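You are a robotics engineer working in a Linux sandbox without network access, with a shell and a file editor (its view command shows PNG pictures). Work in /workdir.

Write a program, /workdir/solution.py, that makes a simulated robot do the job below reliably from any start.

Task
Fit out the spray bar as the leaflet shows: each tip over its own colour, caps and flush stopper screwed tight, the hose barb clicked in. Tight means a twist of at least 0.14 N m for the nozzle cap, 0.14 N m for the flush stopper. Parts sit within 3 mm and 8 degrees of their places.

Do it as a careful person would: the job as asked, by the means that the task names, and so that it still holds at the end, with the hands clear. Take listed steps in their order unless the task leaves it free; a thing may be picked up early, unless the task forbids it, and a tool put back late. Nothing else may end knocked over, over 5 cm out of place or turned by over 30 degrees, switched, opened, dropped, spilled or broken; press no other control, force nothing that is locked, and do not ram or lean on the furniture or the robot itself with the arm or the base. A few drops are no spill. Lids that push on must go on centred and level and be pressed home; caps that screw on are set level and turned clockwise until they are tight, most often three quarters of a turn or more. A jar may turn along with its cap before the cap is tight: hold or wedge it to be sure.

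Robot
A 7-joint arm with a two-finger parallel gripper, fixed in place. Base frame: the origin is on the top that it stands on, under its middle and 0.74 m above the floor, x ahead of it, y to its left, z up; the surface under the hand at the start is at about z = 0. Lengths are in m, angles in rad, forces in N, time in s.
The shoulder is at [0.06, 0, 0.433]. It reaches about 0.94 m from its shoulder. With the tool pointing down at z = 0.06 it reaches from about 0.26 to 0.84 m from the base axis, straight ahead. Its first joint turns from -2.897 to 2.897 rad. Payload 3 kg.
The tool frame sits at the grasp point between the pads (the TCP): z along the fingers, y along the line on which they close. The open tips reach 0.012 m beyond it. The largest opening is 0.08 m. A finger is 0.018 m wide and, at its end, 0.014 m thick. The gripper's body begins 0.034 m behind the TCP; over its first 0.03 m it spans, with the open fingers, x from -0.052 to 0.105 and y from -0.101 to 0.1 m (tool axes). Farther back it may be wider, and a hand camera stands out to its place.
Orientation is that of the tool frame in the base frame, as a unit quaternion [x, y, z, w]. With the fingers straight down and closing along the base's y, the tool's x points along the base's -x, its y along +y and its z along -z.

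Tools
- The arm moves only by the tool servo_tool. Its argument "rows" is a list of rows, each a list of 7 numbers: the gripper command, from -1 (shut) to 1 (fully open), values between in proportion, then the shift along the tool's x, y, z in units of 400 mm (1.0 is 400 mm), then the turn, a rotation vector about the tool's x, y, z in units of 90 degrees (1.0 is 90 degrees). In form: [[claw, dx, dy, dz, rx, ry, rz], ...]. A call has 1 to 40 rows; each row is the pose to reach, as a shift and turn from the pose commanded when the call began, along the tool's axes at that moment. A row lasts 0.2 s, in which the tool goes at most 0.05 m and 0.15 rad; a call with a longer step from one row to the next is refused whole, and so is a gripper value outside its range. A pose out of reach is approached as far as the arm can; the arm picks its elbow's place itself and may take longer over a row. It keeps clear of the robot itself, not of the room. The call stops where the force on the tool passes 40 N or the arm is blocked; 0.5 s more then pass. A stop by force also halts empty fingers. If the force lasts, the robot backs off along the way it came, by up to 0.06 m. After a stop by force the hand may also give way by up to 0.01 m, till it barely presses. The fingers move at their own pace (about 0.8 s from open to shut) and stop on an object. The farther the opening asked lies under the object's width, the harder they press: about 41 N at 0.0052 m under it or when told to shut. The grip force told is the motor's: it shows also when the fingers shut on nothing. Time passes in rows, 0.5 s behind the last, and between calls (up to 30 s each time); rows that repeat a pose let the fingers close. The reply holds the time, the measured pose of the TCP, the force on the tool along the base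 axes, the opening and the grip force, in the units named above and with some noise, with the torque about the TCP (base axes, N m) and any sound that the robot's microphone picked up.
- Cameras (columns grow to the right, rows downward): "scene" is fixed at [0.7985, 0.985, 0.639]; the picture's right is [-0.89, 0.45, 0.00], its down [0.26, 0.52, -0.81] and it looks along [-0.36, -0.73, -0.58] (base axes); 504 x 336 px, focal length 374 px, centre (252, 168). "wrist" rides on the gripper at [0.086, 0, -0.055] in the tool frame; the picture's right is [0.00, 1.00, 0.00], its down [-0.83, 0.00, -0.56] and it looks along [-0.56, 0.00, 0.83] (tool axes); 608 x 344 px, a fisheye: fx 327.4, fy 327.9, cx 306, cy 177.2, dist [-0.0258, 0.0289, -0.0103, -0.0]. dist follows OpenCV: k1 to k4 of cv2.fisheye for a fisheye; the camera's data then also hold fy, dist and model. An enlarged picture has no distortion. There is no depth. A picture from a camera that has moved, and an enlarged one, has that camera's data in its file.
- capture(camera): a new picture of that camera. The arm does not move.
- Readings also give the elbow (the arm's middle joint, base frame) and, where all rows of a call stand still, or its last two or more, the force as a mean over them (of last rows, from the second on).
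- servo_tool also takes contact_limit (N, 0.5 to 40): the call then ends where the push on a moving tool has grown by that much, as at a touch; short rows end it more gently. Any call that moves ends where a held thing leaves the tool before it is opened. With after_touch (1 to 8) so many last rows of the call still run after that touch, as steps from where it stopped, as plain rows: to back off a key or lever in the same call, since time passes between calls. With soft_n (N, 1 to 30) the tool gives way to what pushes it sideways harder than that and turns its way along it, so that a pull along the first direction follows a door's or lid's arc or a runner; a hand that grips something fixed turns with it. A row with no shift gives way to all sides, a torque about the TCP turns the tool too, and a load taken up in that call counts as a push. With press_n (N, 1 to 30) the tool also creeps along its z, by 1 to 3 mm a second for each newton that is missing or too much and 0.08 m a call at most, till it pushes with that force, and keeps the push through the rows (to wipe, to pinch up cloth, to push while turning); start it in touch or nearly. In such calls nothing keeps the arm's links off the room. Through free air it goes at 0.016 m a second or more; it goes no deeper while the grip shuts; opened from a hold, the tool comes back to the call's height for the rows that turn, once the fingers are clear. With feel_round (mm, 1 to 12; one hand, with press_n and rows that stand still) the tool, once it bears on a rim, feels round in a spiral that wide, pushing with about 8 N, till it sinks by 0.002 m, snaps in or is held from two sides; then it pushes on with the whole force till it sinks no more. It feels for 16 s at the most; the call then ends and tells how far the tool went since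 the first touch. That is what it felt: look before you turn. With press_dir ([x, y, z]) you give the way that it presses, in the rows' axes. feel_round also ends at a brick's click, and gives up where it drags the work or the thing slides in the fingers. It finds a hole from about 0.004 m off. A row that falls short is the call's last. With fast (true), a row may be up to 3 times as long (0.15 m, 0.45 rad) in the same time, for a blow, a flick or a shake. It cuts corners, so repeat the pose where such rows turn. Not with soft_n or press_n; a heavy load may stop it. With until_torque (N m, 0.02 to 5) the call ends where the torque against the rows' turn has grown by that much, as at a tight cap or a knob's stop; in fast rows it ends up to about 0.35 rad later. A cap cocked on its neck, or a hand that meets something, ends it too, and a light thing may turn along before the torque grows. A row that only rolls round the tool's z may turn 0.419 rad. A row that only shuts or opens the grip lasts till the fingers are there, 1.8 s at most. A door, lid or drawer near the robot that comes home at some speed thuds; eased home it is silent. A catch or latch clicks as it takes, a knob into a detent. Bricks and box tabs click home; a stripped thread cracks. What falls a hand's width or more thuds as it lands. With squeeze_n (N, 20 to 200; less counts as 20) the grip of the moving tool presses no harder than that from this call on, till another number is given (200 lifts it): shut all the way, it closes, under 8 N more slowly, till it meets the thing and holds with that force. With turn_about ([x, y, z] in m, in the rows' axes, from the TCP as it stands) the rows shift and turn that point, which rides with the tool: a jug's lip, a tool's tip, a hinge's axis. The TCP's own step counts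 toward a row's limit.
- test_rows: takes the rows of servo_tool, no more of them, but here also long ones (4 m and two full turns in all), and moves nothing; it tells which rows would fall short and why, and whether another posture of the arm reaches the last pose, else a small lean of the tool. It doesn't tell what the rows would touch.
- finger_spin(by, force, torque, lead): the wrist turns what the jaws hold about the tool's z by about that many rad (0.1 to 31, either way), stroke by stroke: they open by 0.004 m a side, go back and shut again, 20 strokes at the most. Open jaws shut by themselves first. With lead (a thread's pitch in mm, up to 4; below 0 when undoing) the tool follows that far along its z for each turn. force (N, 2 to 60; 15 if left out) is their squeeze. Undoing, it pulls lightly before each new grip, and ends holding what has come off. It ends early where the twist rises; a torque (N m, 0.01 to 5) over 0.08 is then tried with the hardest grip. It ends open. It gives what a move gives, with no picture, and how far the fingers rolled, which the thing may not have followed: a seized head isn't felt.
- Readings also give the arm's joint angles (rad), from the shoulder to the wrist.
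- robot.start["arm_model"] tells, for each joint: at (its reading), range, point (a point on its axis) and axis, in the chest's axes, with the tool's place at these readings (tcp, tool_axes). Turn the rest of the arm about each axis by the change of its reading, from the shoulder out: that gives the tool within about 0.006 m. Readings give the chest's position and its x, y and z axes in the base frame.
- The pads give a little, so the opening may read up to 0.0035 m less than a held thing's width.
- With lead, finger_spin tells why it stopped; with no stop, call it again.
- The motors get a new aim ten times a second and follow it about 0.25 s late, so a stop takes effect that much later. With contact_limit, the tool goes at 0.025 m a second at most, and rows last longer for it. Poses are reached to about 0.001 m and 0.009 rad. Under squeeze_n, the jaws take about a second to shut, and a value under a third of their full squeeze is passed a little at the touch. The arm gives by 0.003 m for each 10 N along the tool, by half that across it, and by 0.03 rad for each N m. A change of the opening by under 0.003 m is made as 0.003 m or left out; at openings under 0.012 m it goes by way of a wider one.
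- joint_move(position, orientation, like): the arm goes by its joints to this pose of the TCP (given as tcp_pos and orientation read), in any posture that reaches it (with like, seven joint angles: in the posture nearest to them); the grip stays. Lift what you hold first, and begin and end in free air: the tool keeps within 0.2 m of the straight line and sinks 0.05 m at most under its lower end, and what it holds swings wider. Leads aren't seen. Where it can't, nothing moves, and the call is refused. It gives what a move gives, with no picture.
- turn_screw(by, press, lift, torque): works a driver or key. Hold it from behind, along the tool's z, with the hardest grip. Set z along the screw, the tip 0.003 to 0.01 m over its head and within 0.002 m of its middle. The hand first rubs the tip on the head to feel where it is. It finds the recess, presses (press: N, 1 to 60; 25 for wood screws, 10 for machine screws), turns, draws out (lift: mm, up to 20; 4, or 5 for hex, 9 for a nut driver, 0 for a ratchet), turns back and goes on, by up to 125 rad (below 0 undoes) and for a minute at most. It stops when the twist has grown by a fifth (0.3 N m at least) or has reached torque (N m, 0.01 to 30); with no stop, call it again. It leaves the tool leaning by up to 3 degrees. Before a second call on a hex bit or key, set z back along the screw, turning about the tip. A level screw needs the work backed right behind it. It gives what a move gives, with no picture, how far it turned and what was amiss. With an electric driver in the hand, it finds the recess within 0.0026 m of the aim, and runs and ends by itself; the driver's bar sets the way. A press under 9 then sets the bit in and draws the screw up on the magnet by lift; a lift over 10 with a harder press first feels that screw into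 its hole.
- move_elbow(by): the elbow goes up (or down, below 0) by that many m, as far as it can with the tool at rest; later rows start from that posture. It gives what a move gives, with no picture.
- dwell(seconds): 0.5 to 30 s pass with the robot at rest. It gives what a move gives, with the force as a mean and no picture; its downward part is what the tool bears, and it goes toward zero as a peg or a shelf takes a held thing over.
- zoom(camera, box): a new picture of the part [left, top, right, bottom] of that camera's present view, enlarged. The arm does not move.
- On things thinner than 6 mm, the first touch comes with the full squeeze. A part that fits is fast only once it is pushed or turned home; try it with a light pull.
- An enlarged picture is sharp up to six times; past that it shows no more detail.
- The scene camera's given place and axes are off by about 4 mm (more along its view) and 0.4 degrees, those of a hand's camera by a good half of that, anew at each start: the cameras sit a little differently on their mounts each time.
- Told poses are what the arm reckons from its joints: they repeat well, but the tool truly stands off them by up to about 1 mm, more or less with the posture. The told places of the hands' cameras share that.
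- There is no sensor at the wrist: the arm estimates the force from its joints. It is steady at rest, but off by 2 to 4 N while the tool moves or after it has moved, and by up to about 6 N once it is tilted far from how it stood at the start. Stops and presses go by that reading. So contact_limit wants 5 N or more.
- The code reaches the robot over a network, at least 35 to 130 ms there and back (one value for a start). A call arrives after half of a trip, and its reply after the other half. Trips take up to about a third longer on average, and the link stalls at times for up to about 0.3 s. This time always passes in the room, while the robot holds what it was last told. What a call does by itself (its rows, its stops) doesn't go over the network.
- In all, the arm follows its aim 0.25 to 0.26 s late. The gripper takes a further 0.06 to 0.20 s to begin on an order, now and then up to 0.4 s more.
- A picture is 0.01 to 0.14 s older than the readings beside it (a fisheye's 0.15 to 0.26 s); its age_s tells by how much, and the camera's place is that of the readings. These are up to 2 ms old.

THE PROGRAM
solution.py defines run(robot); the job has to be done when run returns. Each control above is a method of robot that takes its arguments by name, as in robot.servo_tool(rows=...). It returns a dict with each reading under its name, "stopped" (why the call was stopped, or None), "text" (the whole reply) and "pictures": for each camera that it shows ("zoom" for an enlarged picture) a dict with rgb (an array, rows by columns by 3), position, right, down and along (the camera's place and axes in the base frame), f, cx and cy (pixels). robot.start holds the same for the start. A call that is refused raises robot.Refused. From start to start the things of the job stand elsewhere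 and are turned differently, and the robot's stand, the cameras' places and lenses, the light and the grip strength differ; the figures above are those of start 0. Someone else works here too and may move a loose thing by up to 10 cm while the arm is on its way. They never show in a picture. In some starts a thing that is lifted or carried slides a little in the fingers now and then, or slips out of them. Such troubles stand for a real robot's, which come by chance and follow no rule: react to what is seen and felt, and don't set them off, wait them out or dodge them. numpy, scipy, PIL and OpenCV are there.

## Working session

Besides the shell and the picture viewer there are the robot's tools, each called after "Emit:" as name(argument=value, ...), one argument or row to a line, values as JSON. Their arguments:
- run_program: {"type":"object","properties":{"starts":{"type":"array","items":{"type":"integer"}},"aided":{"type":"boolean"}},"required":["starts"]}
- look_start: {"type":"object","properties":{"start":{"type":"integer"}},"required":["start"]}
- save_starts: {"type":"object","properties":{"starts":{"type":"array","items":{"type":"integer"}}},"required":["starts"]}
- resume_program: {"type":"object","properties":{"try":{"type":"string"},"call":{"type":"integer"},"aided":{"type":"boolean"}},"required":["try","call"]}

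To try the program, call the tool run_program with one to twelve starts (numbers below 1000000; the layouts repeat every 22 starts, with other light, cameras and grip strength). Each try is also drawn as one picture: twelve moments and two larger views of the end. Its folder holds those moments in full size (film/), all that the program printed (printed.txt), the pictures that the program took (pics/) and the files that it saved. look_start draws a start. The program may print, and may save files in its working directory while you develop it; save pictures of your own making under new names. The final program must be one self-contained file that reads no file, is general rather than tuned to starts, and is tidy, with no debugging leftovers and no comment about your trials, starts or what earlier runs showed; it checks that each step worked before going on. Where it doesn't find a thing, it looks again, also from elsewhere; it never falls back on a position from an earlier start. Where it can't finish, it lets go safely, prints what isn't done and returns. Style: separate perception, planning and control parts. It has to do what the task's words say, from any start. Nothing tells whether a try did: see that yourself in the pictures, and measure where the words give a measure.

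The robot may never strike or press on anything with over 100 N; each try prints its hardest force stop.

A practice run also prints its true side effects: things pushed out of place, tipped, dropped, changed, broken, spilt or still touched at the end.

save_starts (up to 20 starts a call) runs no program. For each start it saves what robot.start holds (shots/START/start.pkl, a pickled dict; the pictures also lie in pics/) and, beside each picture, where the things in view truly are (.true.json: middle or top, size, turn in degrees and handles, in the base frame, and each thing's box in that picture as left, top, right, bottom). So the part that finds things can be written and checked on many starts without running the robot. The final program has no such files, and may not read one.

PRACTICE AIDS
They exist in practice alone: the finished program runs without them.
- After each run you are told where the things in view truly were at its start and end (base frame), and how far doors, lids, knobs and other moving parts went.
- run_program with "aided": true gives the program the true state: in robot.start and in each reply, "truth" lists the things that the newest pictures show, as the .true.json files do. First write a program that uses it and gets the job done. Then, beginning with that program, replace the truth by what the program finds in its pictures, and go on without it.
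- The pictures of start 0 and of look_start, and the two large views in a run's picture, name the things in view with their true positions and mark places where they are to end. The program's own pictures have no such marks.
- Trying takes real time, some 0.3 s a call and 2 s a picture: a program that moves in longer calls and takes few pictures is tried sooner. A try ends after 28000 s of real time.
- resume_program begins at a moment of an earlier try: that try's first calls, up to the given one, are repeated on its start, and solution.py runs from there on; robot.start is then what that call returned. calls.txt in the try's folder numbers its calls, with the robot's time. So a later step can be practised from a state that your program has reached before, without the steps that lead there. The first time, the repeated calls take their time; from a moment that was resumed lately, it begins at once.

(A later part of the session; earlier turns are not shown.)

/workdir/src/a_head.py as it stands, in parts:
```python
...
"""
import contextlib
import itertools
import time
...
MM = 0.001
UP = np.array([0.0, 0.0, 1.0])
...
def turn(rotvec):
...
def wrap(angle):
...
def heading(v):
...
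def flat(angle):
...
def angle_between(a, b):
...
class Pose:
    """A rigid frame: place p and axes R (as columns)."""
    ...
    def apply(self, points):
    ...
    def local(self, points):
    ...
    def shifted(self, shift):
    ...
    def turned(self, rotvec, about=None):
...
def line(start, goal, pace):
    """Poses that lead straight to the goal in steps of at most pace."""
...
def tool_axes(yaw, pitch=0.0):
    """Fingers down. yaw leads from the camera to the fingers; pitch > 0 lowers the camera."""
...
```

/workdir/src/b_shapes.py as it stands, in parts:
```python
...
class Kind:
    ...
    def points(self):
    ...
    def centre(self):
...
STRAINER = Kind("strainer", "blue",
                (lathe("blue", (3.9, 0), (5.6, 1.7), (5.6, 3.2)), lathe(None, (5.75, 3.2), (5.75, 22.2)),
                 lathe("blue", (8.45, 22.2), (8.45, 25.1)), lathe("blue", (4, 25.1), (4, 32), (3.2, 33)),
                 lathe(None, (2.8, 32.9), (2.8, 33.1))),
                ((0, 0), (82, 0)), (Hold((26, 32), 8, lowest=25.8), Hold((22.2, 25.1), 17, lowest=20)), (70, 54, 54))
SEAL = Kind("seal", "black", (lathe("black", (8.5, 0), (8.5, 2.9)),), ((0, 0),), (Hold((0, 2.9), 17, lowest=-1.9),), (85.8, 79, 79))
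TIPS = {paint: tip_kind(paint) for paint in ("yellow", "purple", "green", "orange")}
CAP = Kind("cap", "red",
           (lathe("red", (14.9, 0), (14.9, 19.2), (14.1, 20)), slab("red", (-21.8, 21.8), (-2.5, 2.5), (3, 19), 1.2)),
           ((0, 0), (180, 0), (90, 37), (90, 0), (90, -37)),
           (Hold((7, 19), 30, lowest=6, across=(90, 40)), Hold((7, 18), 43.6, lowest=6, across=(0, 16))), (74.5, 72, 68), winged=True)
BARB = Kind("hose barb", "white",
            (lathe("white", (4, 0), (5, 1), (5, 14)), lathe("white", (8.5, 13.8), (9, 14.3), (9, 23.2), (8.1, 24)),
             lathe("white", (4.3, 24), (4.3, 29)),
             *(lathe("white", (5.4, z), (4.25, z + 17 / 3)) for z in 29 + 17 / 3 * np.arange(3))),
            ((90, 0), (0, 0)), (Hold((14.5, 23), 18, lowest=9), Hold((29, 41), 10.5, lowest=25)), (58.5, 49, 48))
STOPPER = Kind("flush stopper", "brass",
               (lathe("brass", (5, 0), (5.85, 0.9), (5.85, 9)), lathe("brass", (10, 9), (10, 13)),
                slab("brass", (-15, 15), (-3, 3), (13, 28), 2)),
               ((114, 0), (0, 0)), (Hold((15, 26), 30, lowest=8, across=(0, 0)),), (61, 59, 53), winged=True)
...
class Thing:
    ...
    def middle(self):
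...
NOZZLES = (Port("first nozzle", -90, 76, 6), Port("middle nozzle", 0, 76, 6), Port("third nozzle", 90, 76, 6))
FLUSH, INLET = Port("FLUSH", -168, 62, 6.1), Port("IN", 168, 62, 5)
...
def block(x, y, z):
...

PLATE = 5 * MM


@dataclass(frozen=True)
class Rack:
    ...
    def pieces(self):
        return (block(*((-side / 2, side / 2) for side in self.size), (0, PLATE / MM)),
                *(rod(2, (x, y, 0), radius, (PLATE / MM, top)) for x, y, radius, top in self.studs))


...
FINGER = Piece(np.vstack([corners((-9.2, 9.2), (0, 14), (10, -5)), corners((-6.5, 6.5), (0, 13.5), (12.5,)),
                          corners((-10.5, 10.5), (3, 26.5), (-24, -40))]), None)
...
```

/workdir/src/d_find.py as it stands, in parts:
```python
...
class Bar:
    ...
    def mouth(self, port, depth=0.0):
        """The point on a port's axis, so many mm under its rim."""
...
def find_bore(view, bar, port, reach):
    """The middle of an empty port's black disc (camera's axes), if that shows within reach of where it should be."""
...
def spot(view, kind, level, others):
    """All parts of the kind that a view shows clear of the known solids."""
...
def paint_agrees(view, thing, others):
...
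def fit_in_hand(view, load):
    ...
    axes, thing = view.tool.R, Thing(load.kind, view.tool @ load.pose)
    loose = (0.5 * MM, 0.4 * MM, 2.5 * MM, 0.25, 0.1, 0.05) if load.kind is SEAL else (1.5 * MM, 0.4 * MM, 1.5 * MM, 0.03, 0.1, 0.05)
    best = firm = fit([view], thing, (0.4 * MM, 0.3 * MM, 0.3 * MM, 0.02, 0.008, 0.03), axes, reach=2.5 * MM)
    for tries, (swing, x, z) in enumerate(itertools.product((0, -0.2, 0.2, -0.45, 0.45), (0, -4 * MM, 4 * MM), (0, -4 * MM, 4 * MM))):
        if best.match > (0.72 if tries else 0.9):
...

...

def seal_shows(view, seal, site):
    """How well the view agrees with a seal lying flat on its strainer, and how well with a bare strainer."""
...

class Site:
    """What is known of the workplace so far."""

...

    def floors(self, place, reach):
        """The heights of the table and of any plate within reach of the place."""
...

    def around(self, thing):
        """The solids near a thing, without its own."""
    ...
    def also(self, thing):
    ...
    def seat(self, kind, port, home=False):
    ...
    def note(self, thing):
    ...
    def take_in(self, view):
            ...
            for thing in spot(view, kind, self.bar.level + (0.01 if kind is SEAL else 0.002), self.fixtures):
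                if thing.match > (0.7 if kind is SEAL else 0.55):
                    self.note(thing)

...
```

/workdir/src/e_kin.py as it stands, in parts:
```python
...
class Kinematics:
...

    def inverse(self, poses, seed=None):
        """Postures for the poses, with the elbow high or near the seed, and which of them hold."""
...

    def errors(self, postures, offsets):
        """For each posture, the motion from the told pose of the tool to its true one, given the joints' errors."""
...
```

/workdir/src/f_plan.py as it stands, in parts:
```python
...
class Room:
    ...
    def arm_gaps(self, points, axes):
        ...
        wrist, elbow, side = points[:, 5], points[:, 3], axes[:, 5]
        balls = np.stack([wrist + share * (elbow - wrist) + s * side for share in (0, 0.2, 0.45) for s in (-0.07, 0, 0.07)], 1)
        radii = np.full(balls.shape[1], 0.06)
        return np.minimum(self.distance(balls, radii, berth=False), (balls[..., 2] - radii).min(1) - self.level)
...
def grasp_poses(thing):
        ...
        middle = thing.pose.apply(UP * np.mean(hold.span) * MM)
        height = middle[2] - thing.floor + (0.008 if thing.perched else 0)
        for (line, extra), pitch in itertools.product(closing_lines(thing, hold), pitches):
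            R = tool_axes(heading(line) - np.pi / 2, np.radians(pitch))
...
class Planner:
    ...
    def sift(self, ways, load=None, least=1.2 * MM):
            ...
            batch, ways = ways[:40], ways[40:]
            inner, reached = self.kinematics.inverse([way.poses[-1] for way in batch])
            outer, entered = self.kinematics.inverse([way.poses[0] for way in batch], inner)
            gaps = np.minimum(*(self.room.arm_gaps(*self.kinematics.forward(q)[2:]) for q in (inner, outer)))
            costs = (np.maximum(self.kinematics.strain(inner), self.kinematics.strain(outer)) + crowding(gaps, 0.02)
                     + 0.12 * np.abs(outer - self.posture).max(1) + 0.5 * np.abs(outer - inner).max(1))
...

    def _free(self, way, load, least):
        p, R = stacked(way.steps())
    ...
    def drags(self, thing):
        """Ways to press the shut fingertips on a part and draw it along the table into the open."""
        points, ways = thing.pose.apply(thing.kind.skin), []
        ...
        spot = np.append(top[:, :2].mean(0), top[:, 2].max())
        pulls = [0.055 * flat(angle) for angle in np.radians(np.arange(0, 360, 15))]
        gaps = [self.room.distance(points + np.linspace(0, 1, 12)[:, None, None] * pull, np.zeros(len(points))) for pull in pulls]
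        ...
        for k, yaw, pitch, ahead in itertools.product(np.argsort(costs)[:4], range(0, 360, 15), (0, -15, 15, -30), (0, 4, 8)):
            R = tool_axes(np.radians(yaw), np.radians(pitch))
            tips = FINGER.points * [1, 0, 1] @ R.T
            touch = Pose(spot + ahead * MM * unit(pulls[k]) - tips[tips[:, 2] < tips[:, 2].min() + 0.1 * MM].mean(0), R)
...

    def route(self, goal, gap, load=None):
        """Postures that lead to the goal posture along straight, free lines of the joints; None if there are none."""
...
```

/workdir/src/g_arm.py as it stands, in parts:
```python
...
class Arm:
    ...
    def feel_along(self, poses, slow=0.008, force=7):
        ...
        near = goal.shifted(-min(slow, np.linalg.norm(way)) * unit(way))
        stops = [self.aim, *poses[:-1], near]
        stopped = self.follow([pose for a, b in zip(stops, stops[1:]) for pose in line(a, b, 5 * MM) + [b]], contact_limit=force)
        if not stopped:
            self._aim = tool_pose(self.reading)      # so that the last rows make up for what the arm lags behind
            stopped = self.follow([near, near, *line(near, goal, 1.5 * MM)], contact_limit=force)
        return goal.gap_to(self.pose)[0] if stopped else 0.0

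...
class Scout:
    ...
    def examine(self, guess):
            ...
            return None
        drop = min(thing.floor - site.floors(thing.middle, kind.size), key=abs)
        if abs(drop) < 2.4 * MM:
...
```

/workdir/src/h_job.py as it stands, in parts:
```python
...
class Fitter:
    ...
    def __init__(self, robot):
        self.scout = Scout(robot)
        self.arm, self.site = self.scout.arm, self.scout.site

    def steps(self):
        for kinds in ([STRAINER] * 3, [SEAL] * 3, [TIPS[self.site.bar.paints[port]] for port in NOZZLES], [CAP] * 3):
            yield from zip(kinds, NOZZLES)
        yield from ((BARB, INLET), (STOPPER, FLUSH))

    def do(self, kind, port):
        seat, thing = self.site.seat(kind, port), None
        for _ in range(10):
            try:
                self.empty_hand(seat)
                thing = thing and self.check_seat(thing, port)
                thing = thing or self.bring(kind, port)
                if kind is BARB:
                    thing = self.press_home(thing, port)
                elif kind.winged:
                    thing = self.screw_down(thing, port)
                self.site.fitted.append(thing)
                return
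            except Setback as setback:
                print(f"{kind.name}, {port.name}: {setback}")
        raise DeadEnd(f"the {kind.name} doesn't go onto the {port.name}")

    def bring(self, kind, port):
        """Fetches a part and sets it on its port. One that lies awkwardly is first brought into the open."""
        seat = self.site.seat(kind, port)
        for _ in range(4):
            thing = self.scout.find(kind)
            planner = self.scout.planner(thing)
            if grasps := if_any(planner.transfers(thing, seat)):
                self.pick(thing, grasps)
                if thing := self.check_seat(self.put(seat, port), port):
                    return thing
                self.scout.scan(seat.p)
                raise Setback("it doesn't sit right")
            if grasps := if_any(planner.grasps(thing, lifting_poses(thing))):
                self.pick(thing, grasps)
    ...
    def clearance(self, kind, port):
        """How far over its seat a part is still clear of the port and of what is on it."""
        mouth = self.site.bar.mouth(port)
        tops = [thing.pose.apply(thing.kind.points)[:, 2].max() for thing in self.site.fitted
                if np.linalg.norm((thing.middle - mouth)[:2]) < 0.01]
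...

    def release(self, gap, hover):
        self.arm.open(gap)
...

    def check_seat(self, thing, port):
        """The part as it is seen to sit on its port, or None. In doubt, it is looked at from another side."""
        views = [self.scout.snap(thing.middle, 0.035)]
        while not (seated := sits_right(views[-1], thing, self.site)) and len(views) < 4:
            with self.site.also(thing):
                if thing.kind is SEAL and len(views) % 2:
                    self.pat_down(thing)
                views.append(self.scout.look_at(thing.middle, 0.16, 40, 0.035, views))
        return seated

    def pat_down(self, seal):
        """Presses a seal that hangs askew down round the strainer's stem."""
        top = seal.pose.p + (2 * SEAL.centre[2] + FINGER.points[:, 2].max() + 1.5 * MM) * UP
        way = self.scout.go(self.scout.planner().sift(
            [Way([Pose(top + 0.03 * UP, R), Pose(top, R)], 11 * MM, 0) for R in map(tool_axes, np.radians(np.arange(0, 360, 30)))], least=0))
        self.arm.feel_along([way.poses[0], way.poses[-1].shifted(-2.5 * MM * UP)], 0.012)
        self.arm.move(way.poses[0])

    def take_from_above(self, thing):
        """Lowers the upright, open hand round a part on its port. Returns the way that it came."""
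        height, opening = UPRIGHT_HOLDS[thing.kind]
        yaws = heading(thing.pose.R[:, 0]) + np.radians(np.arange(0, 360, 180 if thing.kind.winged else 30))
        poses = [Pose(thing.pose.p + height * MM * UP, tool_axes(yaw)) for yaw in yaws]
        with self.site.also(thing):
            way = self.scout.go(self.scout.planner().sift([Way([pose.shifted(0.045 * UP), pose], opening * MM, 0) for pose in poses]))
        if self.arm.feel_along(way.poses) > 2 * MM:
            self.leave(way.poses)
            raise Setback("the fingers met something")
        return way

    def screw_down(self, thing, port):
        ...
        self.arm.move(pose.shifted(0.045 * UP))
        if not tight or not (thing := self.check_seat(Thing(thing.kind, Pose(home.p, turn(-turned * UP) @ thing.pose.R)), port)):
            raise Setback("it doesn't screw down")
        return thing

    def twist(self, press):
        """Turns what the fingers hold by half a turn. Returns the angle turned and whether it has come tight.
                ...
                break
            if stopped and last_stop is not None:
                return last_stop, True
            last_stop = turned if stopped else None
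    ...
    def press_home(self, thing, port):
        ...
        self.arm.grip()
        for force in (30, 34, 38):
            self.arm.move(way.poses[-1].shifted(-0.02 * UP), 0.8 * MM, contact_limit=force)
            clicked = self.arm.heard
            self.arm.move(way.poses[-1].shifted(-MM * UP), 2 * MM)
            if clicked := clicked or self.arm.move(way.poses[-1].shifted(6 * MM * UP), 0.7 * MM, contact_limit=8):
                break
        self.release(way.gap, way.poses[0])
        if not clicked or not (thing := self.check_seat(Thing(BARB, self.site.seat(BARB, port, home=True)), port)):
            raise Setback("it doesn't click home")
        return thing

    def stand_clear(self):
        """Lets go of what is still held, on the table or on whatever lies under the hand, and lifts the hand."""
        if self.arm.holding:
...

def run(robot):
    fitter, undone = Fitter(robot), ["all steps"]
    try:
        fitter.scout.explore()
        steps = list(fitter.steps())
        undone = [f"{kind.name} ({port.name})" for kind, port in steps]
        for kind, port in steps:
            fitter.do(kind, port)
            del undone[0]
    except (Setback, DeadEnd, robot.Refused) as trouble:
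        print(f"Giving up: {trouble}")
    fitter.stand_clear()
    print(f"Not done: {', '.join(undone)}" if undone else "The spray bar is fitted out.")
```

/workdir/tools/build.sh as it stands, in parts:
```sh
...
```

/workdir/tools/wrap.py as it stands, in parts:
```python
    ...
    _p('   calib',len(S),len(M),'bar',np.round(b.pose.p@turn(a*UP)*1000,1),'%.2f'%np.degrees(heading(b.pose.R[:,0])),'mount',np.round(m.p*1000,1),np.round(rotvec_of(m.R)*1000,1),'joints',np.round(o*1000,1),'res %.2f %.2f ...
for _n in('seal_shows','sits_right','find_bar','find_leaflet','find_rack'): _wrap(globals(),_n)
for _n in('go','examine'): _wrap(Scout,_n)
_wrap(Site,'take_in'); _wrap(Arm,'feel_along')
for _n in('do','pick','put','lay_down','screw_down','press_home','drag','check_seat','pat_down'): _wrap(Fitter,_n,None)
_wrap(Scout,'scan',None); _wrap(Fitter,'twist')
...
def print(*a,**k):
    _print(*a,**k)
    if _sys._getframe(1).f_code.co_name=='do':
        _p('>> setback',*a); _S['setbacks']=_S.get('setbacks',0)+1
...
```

```bash
cd /workdir && export PYTHONPATH=$PYTHONPATH:. && python - <<'E'
from tools.ed import sub
sub('b_shapes.py','''PLATE = 5 * MM
''','''PLATE = 5 * MM
SHOULDER = 15.2 * MM         # of the pegs that the seals lie on
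''','''        return (block(*((-side / 2, side / 2) for side in self.size), (0, PLATE / MM)),
''','''        """The plate is drawn a little low, since the fingers may go right down to it."""
        return (block(*((-side / 2, side / 2) for side in self.size), (0, PLATE / MM - 1.3)),
''')
sub('d_find.py',
('''    loose = (0.5 * MM, 0.4 * MM, 2.5 * MM''','''    for tries,'''),
'''    if load.kind is SEAL:
        tight, loose = (0.15 * MM, 0.3 * MM, 1.5 * MM, 0.04, 0.008, 0.03), (0.3 * MM, 0.4 * MM, 2.5 * MM, 0.25, 0.1, 0.05)
    else:
        tight, loose = (0.4 * MM, 0.3 * MM, 0.3 * MM, 0.02, 0.008, 0.03), (1.5 * MM, 0.4 * MM, 1.5 * MM, 0.03, 0.1, 0.05)
    best = firm = fit([view], thing, tight, axes, reach=2.5 * MM)
''',
('def seal_shows','class Site'),
'''def seal_state(view, seal, site, port):
    """Whether the blue of the strainer shows the seal "flat" or "askew" on it, or "missing"; None if it is unclear."""
    strainer, = site.on(port)
    body = [(piece, pose) for piece, pose in site.bar.solids if np.linalg.norm(pose.apply(piece.points.mean(0)) - seal.middle) < 0.06]
    hanging = [seal.pose.turned(0.5 * flat(angle), seal.middle).shifted(3.9 * MM * UP) for angle in np.radians(np.arange(0, 360, 45))]
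    scores = {"flat": paint_agrees(view, strainer, body + seal.solids),
              "askew": max(paint_agrees(view, strainer, body + Thing(SEAL, pose).solids) for pose in hanging) - 0.05,
              "missing": paint_agrees(view, strainer, body) + 0.03}
    state = max(scores, key=scores.get)
    return state if scores[state] > 0.48 else None


def sits_right(view, thing, site):
    """The part as the view shows it, if it sits level where it should; else None."""
    spread, seen = (0.4 * MM, 0.4 * MM, 2 * MM, 0.03, 0.03, 0.15), Thing(thing.kind, thing.pose, 0.0)
    for spin in np.radians((0, 20, -20, 40, -40, 60, -60, 80, -80) if thing.kind.winged else (0,)):
        if seen.match < 0.8:
            other = fit([view], Thing(thing.kind, thing.pose.turned(spin * UP)), spread, others=site.fixtures, reach=2.5 * MM)
            seen = max(seen, other, key=lambda found: found.match)
    off = seen.pose.p - thing.pose.p
    if seen.match > 0.55 and np.hypot(*off[:2]) < 2 * MM and abs(off[2]) < 2 * MM and angle_between(seen.pose.axis, UP) < 0.1:
        return Thing(thing.kind, Pose(thing.pose.p, turn(heading(seen.pose.R[:, 0]) * UP)), seen.match)
    return None


''',
('    def floors(','    def around('),
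'''    def on(self, port):
        """The parts that are fitted on a port."""
        return [thing for thing in self.fitted if np.linalg.norm((thing.middle - self.bar.mouth(port))[:2]) < 0.01]

    def floors(self, thing):
        """The heights at which a part may rest where it is: the table's, and a rack's within its reach."""
        near = any(np.all(np.abs(pose.local(thing.middle)[:2]) < np.array(rack.size) * MM / 2 + thing.kind.size) for rack, pose in self.racks.items())
        return self.bar.level + np.array([0] + [PLATE] * near + [SHOULDER] * (near and thing.kind is SEAL))

''',
'''                if thing.match > (0.7 if kind is SEAL else 0.55):
''','''                if thing.match > (0.7 if kind is SEAL else 0.55) and np.hypot(*thing.middle[:2]) < REACH:
''',
'''class Site:
''','''REACH = 1.02


class Site:
''')
sub('e_kin.py',
('    def inverse(','    def errors('),
'''    def inverse(self, poses, seed=None, free=lambda q: True):
        """Postures for the poses, near the seed or with the elbow as high as is free, and which of them hold."""
        p, R = stacked(poses)
        if seed is not None:
            return self._solve(p, R, np.broadcast_to(seed, (len(p), 7)))
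        q, ok = np.zeros((len(p), 7)), np.zeros(len(p), bool)
        for swivel in (0, 0.8, -0.8):
            left = np.flatnonzero(~ok)
            if len(left):
                q[left], ok[left] = self._solve(p[left], R[left], self._upright(p[left], R[left]) + swivel * np.array([-0.7, 0, 1, 0, -0.5, 0, 0]))
                ok[left] &= free(q[left])
        return q, ok

''')
sub('f_plan.py',
'''for share in (0, 0.2, 0.45) for s in (-0.07, 0, 0.07)], 1)''','''
                          for share, half in ((0, 0.065), (0.2, 0.055), (0.45, 0.045)) for s in (-half, 0, half)], 1)''',
'''s * side 
''','''s * side
''',
'''self.kinematics.inverse([way.poses[-1] for way in batch])
''','''self.kinematics.inverse([way.poses[-1] for way in batch], free=lambda q: self._arm_gaps(q) > 0)
''',
'''            gaps = np.minimum(*(self.room.arm_gaps(*self.kinematics.forward(q)[2:]) for q in (inner, outer)))
''','''            gaps = np.minimum(self._arm_gaps(inner), self._arm_gaps(outer))
''',
'''    def _free(self, way''','''    def _arm_gaps(self, q):
        return self.room.arm_gaps(*self.kinematics.forward(q)[2:])

    def _free(self, way''',
'''        height = middle[2] - thing.floor + (0.008 if thing.perched else 0)
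''','''        height = middle[2] - thing.floor + (8 * MM if thing.perched else 0.5 * MM if thing.kind is SEAL else 0)
''',
('''        pulls = [0.055''','''            R = tool_axes(np.radians(yaw), np.radians(pitch))
            tips'''),
'''        pulls, costs = [length * flat(angle) for length in (0.03, 0.055) for angle in np.radians(np.arange(0, 360, 15))], []
        for pull in pulls:
            track = np.linspace(0, 1, 12)[:, None, None] * pull
            gaps = self.room.distance(points + (track + 2 * MM * UP), np.zeros(len(points)))
            borne = self.room.distance([*spot[:2], thing.floor - 3 * MM] + 1.3 * track, np.zeros(1)) < 0
            steady = gaps.min() > min(gaps[0] - 0.5 * MM, MM) and borne.all() == borne.any()
            costs.append(crowding(gaps[-1], FAR) if steady else np.inf)
        for k, yaw, pitch, ahead in itertools.product(np.argsort(costs)[:5], range(0, 360, 15), (0, -15, 15, -30, -45), (0, 4, 8)):
''',
'''along the table into the open."""''','''into the open, but over no plate's edge."""''',
'''    def route(self''','''    def pats(self, seal):
        """Ways to bring the fingertips down on a seal, either side of the strainer's stem."""
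        top = seal.pose.p + (2 * SEAL.centre[2] + FINGER.points[:, 2].max() + 1.5 * MM) * UP
        poses = [Pose(top, tool_axes(yaw)) for yaw in np.radians(np.arange(0, 360, 22.5))]
        return self.sift([Way([pose.shifted(0.03 * UP), pose], 11 * MM, self._distrust(pose)) for pose in poses], least=0)

    def route(self''')
sub('g_arm.py',
('''        stops = [self.aim, *poses[:-1], near]''','''        return goal.gap_to'''),
'''        stops = [self.aim, *poses[:-1], near]
        path = [pose for a, b in zip(stops, stops[1:]) for pose in line(a, b, 5 * MM) + [b]]
        stopped = self.follow(path + [near, *line(near, goal, 1.5 * MM)], contact_limit=force)
''',
'site.floors(thing.middle, kind.size)','site.floors(thing)')
sub('h_job.py',
('''        self.arm, self.site = self.scout.arm, self.scout.site''','''    def bring('''),
'''        self.arm, self.site = self.scout.arm, self.scout.site
        self.set_on = None                       # a part that stands on its port, but isn't home yet

    def steps_left(self):
        tips = [TIPS[self.site.bar.paints[port]] for port in NOZZLES]
        steps = [step for kinds in ([STRAINER] * 3, [SEAL] * 3, tips, [CAP] * 3) for step in zip(kinds, NOZZLES)]
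        return [(kind, port) for kind, port in steps + [(BARB, INLET), (STOPPER, FLUSH)]
                if all(thing.kind is not kind for thing in self.site.on(port))]

    def work(self):
        tries = collections.Counter()
        while steps := self.steps_left():
            kind, port = steps[0]
            tries[kind, port] += 1
            if tries[kind, port] > 12:
                raise DeadEnd(f"the {kind.name} doesn't go onto the {port.name}")
            try:
                self.do(kind, port)
            except Setback as setback:
                print(f"{kind.name}, {port.name}: {setback}")

    def do(self, kind, port):
        self.empty_hand(self.site.seat(kind, port))
        thing = self.set_on = (self.set_on and self.check_seat(self.set_on, port)) or self.bring(kind, port)
        if kind is BARB:
            thing = self.press_home(thing, port)
        elif kind.winged:
            thing = self.screw_down(thing, port)
        self.site.fitted.append(thing)
        self.set_on = None

''',
'''                if thing := self.check_seat(self.put(seat, port), port):
                    return thing
                self.scout.scan(seat.p)
                raise Setback("it doesn't sit right")
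''','''                self.set_on = self.put(seat, port)
                return self.check_seat(self.set_on, port)
''',
('''        mouth = self.site.bar.mouth(port)
        tops''','''    def release('''),
'''        tops = [thing.pose.apply(thing.kind.points)[:, 2].max() for thing in self.site.on(port)]
        return max([self.site.bar.mouth(port)[2], *tops]) - self.site.seat(kind, port).p[2] + 3 * MM

''',
('''    def check_seat(''','''    def take_from_above('''),
'''    def check_seat(self, thing, port):
        """The part as it is seen to sit on its port. In doubt it is looked at from other sides, and a seal is patted down."""
        site, views, state = self.site, [self.scout.snap(thing.middle, 0.035)], None
        while True:
            before, state = state, thing.kind is SEAL and seal_state(views[-1], thing, site, port)
            if seated := thing if state == "flat" else thing.kind is not SEAL and sits_right(views[-1], thing, site):
                return seated
            if len(views) == (7 if state == "askew" else 4) or before == state == "missing" or len(views) > 7:
                break
            with site.also(thing):
                if state == "askew":
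                    self.pat_down(thing)
                views.append(self.scout.look_at(thing.middle, 0.16, 40, 0.035, views))
        self.set_on = None
        if state == "askew":
            raise DeadEnd(f"the seal hangs askew on the {port.name}")
        if sum(find_bore(view, site.bar, port, MM) is not None for view in views) > 1:
            site.fitted = [other for other in site.fitted if other not in site.on(port)]
        self.scout.scan(thing.middle)
        site.note(thing)
        raise Setback("it doesn't sit right")

    def pat_down(self, seal):
        """Presses a seal that hangs askew down round the strainer's stem."""
        way = self.scout.go(self.scout.planner().pats(seal))
        self.site.misses.append(way.poses[-1])
        self.arm.feel_along([way.poses[0], way.poses[-1].shifted(-4 * MM * UP)], 0.014, 11)
        self.release(28 * MM, way.poses[0])

''',
'''        if not tight or not (thing := self.check_seat(Thing(thing.kind, Pose(home.p, turn(-turned * UP) @ thing.pose.R)), port)):
            raise Setback("it doesn't screw down")
        return thing
''','''        self.set_on = Thing(thing.kind, Pose(home.p if tight else thing.pose.p, turn(-turned * UP) @ thing.pose.R))
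        if not tight:
            raise Setback("it doesn't screw down")
        return self.check_seat(self.set_on, port)
''',
'''        if not clicked or not (thing := self.check_seat(Thing(BARB, self.site.seat(BARB, port, home=True)), port)):
            raise Setback("it doesn't click home")
        return thing
''','''        if not clicked:
            raise Setback("it doesn't click home")
        return self.check_seat(Thing(BARB, self.site.seat(BARB, port, home=True)), port)
''',
('''def run(robot):''',None),
'''def run(robot):
    fitter, undone = Fitter(robot), "all steps"
    try:
        fitter.scout.explore()
        undone = None
        fitter.work()
    except (Setback, DeadEnd, robot.Refused) as trouble:
        print(f"Giving up: {trouble}")
    fitter.stand_clear()
    undone = undone or ", ".join(f"{kind.name} ({port.name})" for kind, port in fitter.steps_left())
    print(f"Not done: {undone}" if undone else "The spray bar is fitted out.")
''')
sub('a_head.py','import contextlib\n','import collections\nimport contextlib\n')
sub('/workdir/tools/wrap.py',"'seal_shows',","'seal_state',","f_code.co_name=='do'","f_code.co_name=='work'")
E
grep -n -A3 "balls = np.stack" src/f_plan.py; cat > /tmp/a.py <<'E'
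exec(open('tools/dev.py').read())
G,eye,site,V=load('025_start112'); v=V(59); kin=Kinematics(G['start']); q=G['views'][59]['q']
t=Thing(SEAL,Pose(np.array([0.7856,-0.2004,0.0048]),np.eye(3))); print(site.bar.level)
room=room_of(site); P=Planner(kin,room,q,[])
gp=list(grasp_poses(t)); print(len(gp),[(g[0].p[2].round(4),round(g[2],1)) for g in gp[:7]])
print([(round(w.cost,1),round(np.degrees(np.arcsin(w.poses[-1].R[2,0])))) for w in P.grasps(t,gp)])
print([(round(w.cost,1),(w.poses[1].p-w.poses[2].p).round(3)) for w in itertools.islice(P.drags(t),3)])
G,eye,site,V=load('025_start117'); v=V(118); kin=Kinematics(G['start']); q=G['views'][118]['q']
thing=Thing(STOPPER,Pose(np.array([0.232,-0.1652,0.0588]),turn(np.radians(150)*UP))); site.fitted.append(thing); P=Planner(kin,room_of(site),q,[])
poses=[Pose(thing.pose.p+0.027*UP,tool_axes(np.radians(y))) for y in (150,330)]
for w in P.sift([Way([p.shifted(0.045*UP),p],0.044,0) for p in poses]): print(w.cost,w.posture,P.route(w.posture,w.gap))
E
python /tmp/a.py
```

```text
50:        balls = np.stack([wrist + share * (elbow - wrist) + s * side
51-                          for share, half in ((0, 0.065), (0.2, 0.055), (0.45, 0.045)) for s in (-half, 0, half)], 1)
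52-        radii = np.full(balls.shape[1], 0.06)
53-        return np.minimum(self.distance(balls, radii, berth=False), (balls[..., 2] - radii).min(1) - self.level)
-0.00022794074378321125
252 [(np.float64(0.0177), np.float64(1.9)), (np.float64(0.0187), np.float64(4.9)), (np.float64(0.0192), np.float64(7.9)), (np.float64(0.0193), np.float64(10.9)), (np.float64(0.0189), np.float64(13.4)), (np.float64(0.0187), np.float64(4.9)), (np.float64(0.0192), np.float64(7.9))]
[(np.float64(3.8), 0), (np.float64(3.9), 0), (np.float64(3.9), 0), (np.float64(3.9), 0), (np.float64(3.9), 0), (np.float64(4.0), 0), (np.float64(4.1), 0), (np.float64(4.1), 0), (np.float64(4.1), 0), (np.float64(4.1), 0), (np.float64(4.1), 0), (np.float64(4.2), 0), (np.float64(6.9), -12), (np.float64(6.9), -12), (np.float64(6.9), -12), (np.float64(6.9), -12), (np.float64(7.0), -12), (np.float64(7.0), -12), (np.float64(7.1), 12), (np.float64(7.1), -12), (np.float64(7.1), 12), (np.float64(7.2), 12), (np.float64(7.2), 12), (np.float64(7.4), 12), (np.float64(7.7), 12), (np.float64(7.9), 12), (np.float64(7.9), 12), (np.float64(8.0), -12), (np.float64(8.0), 12), (np.float64(8.1), -12), (np.float64(8.1), 12), (np.float64(10.0), -24), (np.float64(10.0), -24), (np.float64(10.0), -24), (np.float64(10.1), -24), (np.float64(10.1), -24), (np.float64(10.1), 24), (np.float64(10.2), 24), (np.float64(10.2), 24), (np.float64(10.2), 24), (np.float64(10.0), -24), (np.float64(10.4), 24), (np.float64(10.7), 24), (np.float64(10.9), 24), (np.float64(10.9), -24), (np.float64(13.0), 36), (np.float64(14.8), 36), (np.float64(15.0), 36), (np.float64(13.7), 36), (np.float64(17.0), 46), (np.float64(17.3), 46)]
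[(np.float64(3.8), array([ 0.015, -0.026,  0.   ])), (np.float64(3.8), array([ 0.008, -0.029,  0.   ])), (np.float64(3.9), array([ 0.021, -0.021,  0.   ]))]
1.0815090369897513 [-1.7387  0.2677  0.5544  2.9308 -1.701   0.1409 -2.1168] [array([-1.0625,  0.3503, -0.3166,  2.5829,  0.7503,  1.7161,  0.0797]), array([-1.4006,  0.309 ,  0.1189,  2.7568, -0.4753,  0.9285, -1.0186]), array([-1.7387,  0.2677,  0.5544,  2.9308, -1.701 ,  0.1409, -2.1168])]
1.0817130787799796 [-1.7387  0.2677  0.5544  2.9308 -1.7009  0.1409  1.0247] [array([-1.0625,  0.3503, -0.3166,  2.5829,  0.7503,  1.7161,  0.0797]), array([-1.4006,  0.309 ,  0.1189,  2.7568, -0.4753,  0.9285,  0.5522]), array([-1.7387,  0.2677,  0.5544,  2.9308, -1.7009,  0.1409,  1.0247])]
```

```bash
cd /workdir && python - <<'E'
import glob,re
for r in sorted(glob.glob('runs/025_*')):
    out=[]
    for l in open(r+'/trace.txt'):
        if l.startswith('>> screw_down'): out.append([l[15:18],0])
        if m:=re.match(r'   twist .*-> \[([-\d.]+) ',l): out[-1][1]+=float(m[1])
    print(r[-3:],[(a,round(b,1)) for a,b in out])
E
grep -A3 -m1 "squeeze_n" <(grep -A30 -m1 ">> screw_down <flush" runs/025_start119/trace.txt) | cut -c1-200;  grep -B4 -m1 "twist.*True\]" <(grep -A80 -m1 ">> screw_down <flush" runs/025_start119/trace.txt) | cut -c1-200; grep -B4 -m1 "twist.*True\]" <(grep -A80 -m1 ">> screw_down <flush" runs/025_start114/trace.txt) | cut -c1-200
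```

```text
110 []
111 [('cap', 12.6), ('cap', 12.6), ('cap', 12.6), ('flu', 18.9)]
112 []
113 [('cap', 12.8), ('cap', 12.7), ('cap', 12.6), ('flu', 18.8)]
114 [('cap', 12.9), ('cap', 12.7), ('cap', 12.8), ('flu', 18.3)]
115 []
116 [('cap', 12.6), ('cap', 12.6), ('cap', 12.6), ('flu', 18.9)]
117 [('cap', 12.6), ('cap', 12.6), ('cap', 12.6), ('flu', 0), ('flu', 0), ('flu', 0), ('flu', 0), ('flu', 0)]
118 [('cap', 12.6), ('cap', 12.6), ('cap', 12.6), ('flu', 18.9)]
119 [('cap', 12.9), ('cap', 12.7), ('cap', 12.8), ('flu', 18.9)]
120 [('cap', 12.4), ('cap', 12.6)]
     #525 servo 1 {'squeeze_n': 200} t1001 [ 281.9 -165.    85.6] F [-1.5, -1.2, 1.7] Mz -0.03 gap 5.3 q7 -3.005   (1.1s)
     #526 servo 16 {'until_torque': 0.35, 'press_n': 5} t1005 [ 282.4 -165.1   84.6] F [-2.5, 0.3, 4.0] Mz 0.05 gap 5.3 q7 -0.785   (5.2s)
   twist  -> [3.1474 False] (5.2s)
     #527 servo 1  t1006 [ 282.5 -164.9   83.6] F [-1.0, 0.7, 0.0] Mz 0.05 gap 44.4 q7 -0.791   (1.0s)
     #549 servo 1  t1050 [ 281.3 -165.3   80.2] F [-1.8, -1.0, -0.8] Mz -0.06 gap 44.4 q7 -2.737   (0.6s)
     #550 servo 1 {'squeeze_n': 200} t1051 [ 281.3 -165.    80.2] F [-1.3, 0.9, -0.7] Mz -0.03 gap 5.3 q7 -2.737   (1.1s)
     #551 servo 16 {'until_torque': 0.35} t1056 [ 282.8 -165.1   79.6] F [-0.2, 1.0, -0.6] Mz 0.17 gap 5.3 q7 -0.602  ['stopped in row 16: the torque grew by the amount asked; the commanded pose is no
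     #552 servo 12 {'until_torque': 0.35} t1056 [ 282.8 -165.1   79.5] F [-1.1, 0.6, -0.2] Mz 0.21 gap 5.3 q7 -0.595  ['stopped in row 2: the torque grew by the amount asked; the commanded pose is now
   twist  -> [3.1253 True] (9.0s)
     #525 servo 1  t970 [351.9  46.   80.4] F [-0.1, -0.2, -0.3] Mz -0.11 gap 44.1 q7 -1.984   (0.6s)
     #526 servo 1 {'squeeze_n': 200} t971 [352.   46.1  80.5] F [0.0, -0.1, -0.3] Mz -0.1 gap 5.3 q7 -1.984   (1.0s)
     #527 servo 16 {'until_torque': 0.35} t976 [351.1  46.6  79.8] F [-1.9, 0.3, 1.6] Mz 0.15 gap 5.3 q7 -0.297  ['stopped in row 14: the torque grew by the amount asked; the commanded pose is now the
     #528 servo 12 {'until_torque': 0.35} t979 [351.1  46.8  79.7] F [-0.1, -0.2, 0.8] Mz 0.24 gap 5.3 q7 0.058  ['stopped in row 12: the torque grew by the amount asked; the commanded pose is now the
   twist  -> [2.6199 True] (12.9s)
```

```bash
cd /workdir && export PYTHONPATH=$PYTHONPATH:. && python - <<'E'
from tools.ed import sub
sub('d_find.py','''    return state if scores[state] > 0.48 else None''','''    return state if scores[state] > 0.4 else None''')
sub('h_job.py',
('''    def do(self, kind, port):''','''    def bring('''),
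'''    def do(self, kind, port):
        self.empty_hand(self.site.seat(kind, port))
        thing = self.set_on = self.confirm(self.set_on or self.bring(kind, port), port)
        if kind is BARB:
            thing = self.press_home(thing, port)
        elif kind.winged:
            thing = self.screw_down(thing, port)
        self.site.fitted.append(thing)
        self.set_on = None

''',
'''                self.set_on = self.put(seat, port)
                return self.check_seat(self.set_on, port)
''','''                return self.put(seat, port)
''',
('''    def check_seat(''','''    def pat_down('''),
'''    def confirm(self, thing, port):
        """The part as it sits on its port. If it doesn't, it counts as loose again, and so does what came out with it."""
        self.set_on = thing
        if seated := self.check_seal(thing, port) if thing.kind is SEAL else self.check_seat(thing):
            return seated
        self.set_on = None
        if find_bore(self.scout.snap(thing.middle, 0.035), self.site.bar, port, MM) is not None:
            self.site.fitted = [other for other in self.site.fitted if other not in self.site.on(port)]
        self.scout.scan(thing.middle)
        self.site.note(thing)
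        raise Setback("it doesn't sit right")

    def look_again(self, thing, views):
        with self.site.also(thing):
            views.append(self.scout.look_at(thing.middle, 0.16, 40, 0.035, views))

    def check_seat(self, thing):
        """The part as it is seen to sit where it should, or None. In doubt, it is looked at from other sides."""
        views = [self.scout.snap(thing.middle, 0.035)]
        while not (seated := sits_right(views[-1], thing, self.site)) and len(views) < 4:
            self.look_again(thing, views)
        return seated

    def check_seal(self, seal, port):
        """The seal if it is seen to lie flat, patted down if need be; None if it isn't there."""
        views, states = [self.scout.snap(seal.middle, 0.035)], []
        while len(states) < 8:
            states.append(seal_state(views[-1], seal, self.site, port))
            if states[-1] == "flat":
                return seal
            if states[-2:] == ["missing"] * 2 or states[-3:] == [None] * 3:
                return None
            if states[-1] == "askew":
                self.pat_down(seal)
            self.look_again(seal, views)
        raise DeadEnd(f"the seal hangs askew on the {port.name}")

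''',
'''        way = self.scout.go(self.scout.planner().pats(seal))
''','''        with self.site.also(seal):
            way = self.scout.go(self.scout.planner().pats(seal))
''',
('''        self.set_on = Thing(thing.kind, Pose(home.p if tight''','''    def twist('''),
'''        self.set_on = Thing(thing.kind, Pose(thing.pose.p - sunk * UP, turn(-turned * UP) @ thing.pose.R))
        screwed = Thing(thing.kind, Pose(home.p, self.set_on.pose.R))
        seen = tight and self.check_seat(screwed)
        if not seen and not (tight and self.set_on.pose.p[2] - home.p[2] < 0.5 * MM):
            raise Setback("it doesn't screw down")
        return seen or screwed

''',
'''            if stopped and last_stop is not None:
''','''            if stopped and last_stop is not None and turned - last_stop < 0.25:
''',
('''        for force in (30, 34, 38):''','''    def stand_clear('''),
'''        for force in (30, 34, 38):
            self.arm.move(way.poses[-1].shifted(-0.02 * UP), 0.8 * MM, contact_limit=force)
            clicked = self.arm.heard
            self.arm.move(way.poses[-1].shifted(-MM * UP), 2 * MM)
            if fast := clicked or self.arm.move(way.poses[-1].shifted(6 * MM * UP), 0.7 * MM, contact_limit=8):
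                break
        self.release(way.gap, way.poses[0])
        home = Thing(BARB, self.site.seat(BARB, port, home=True))
        if not (fast and (self.check_seat(home) or clicked)):
            raise Setback("it doesn't click home")
        return home

''')
sub('/workdir/tools/wrap.py',"'check_seat',","'check_seat','check_seal',")
E
grep -h -A12 ">> press_home" runs/025_start11[13]/trace.txt | grep -v "joint 0\|   go" | cut -c1-220; tools/build.sh dev
```

```text
>> press_home <hose barb [588.8 284.8  71.8] fl48.8 tilt0 yaw30 m0.98> IN
     #455 servo 1  t824 [584.3 289.  115.7] F [1.9, -0.8, 0.9] Mz -0.31 gap 24.5 q7 -0.524   (0.8s)
     #459 servo 11 {'contact_limit': 7} t830 [588.6 284.6  94.7] F [1.4, -2.9, -2.1] Mz -0.16 gap 24.5 q7 -0.021   (1.8s)
     #460 servo 8 {'contact_limit': 7} t832 [589.4 285.5  86.8] F [0.7, -2.3, -0.3] Mz -0.13 gap 24.5 q7 -0.019   (1.8s)
   feel_along [[588.8 284.8 131.8] [588.8 284.8  86.8]] -> 0.0000 (3.6s)
     #461 servo 1 {'squeeze_n': 200} t834 [589.4 285.5  86.9] F [0.9, -2.1, 0.2] Mz -0.15 gap 7.9 q7 -0.019   (1.0s)
     #462 servo 26 {'contact_limit': 30} t838 [589.6 285.3  85.7] F [0.5, -2.9, 0.4] Mz -0.17 gap 7.9 q7 -0.019  ['heard: snap', 'stopped in row 18: the force on the tool changed by as much as was asked; the commanded po
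     #463 servo 1  t838 [589.6 285.3  85.7] F [3.7, 0.1, -0.6] Mz -0.15 gap 7.9 q7 -0.019   (0.9s)
     #464 servo 1  t839 [588.7 284.6  85.5] F [0.1, -0.3, -0.6] Mz -0.2 gap 25.9 q7 -0.017   (0.9s)
     #465 servo 5  t841 [588.6 284.9 131.6] F [0.7, -0.2, -0.8] Mz -0.46 gap 25.9 q7 -0.017   (1.1s)
--
>> press_home <hose barb [624.6 319.9  71.8] fl48.8 tilt0 yaw29 m1.00> IN
     #433 servo 1  t756 [621.3 325.3 116.6] F [-1.1, -2.0, 0.3] Mz 0.49 gap 24.8 q7 -0.651   (1.2s)
     #437 servo 11 {'contact_limit': 7} t763 [624.5 319.6  94.5] F [0.0, 1.1, -0.1] Mz 0.15 gap 24.8 q7 -1.553   (1.9s)
     #438 servo 8 {'contact_limit': 7} t765 [624.  320.1  86.9] F [0.4, 0.7, 0.3] Mz 0.25 gap 24.8 q7 -1.552   (1.6s)
   feel_along [[624.6 319.9 131.8] [624.6 319.9  86.8]] -> 0.0000 (3.5s)
     #439 servo 1 {'squeeze_n': 200} t766 [624.  320.2  86.9] F [0.5, 0.8, 0.5] Mz 0.27 gap 8.1 q7 -1.552   (1.0s)
     #440 servo 25 {'contact_limit': 30} t770 [624.4 320.3  85.3] F [-1.0, -0.2, 1.0] Mz 0.26 gap 8.1 q7 -1.55  ['heard: snap', 'stopped in row 17: the force on the tool changed by as much as was asked; the commanded pos
     #441 servo 1  t771 [624.4 320.3  85.3] F [0.1, 0.4, 0.5] Mz 0.26 gap 8.1 q7 -1.55   (1.4s)
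     #442 servo 1  t772 [624.4 320.3  85.3] F [0.3, 0.5, 0.2] Mz 0.28 gap 26.0 q7 -1.55   (0.9s)
     #443 servo 5  t773 [624.2 319.6 131.8] F [0.4, 0.2, -1.8] Mz 0.1 gap 26.0 q7 -1.545   (1.1s)
```

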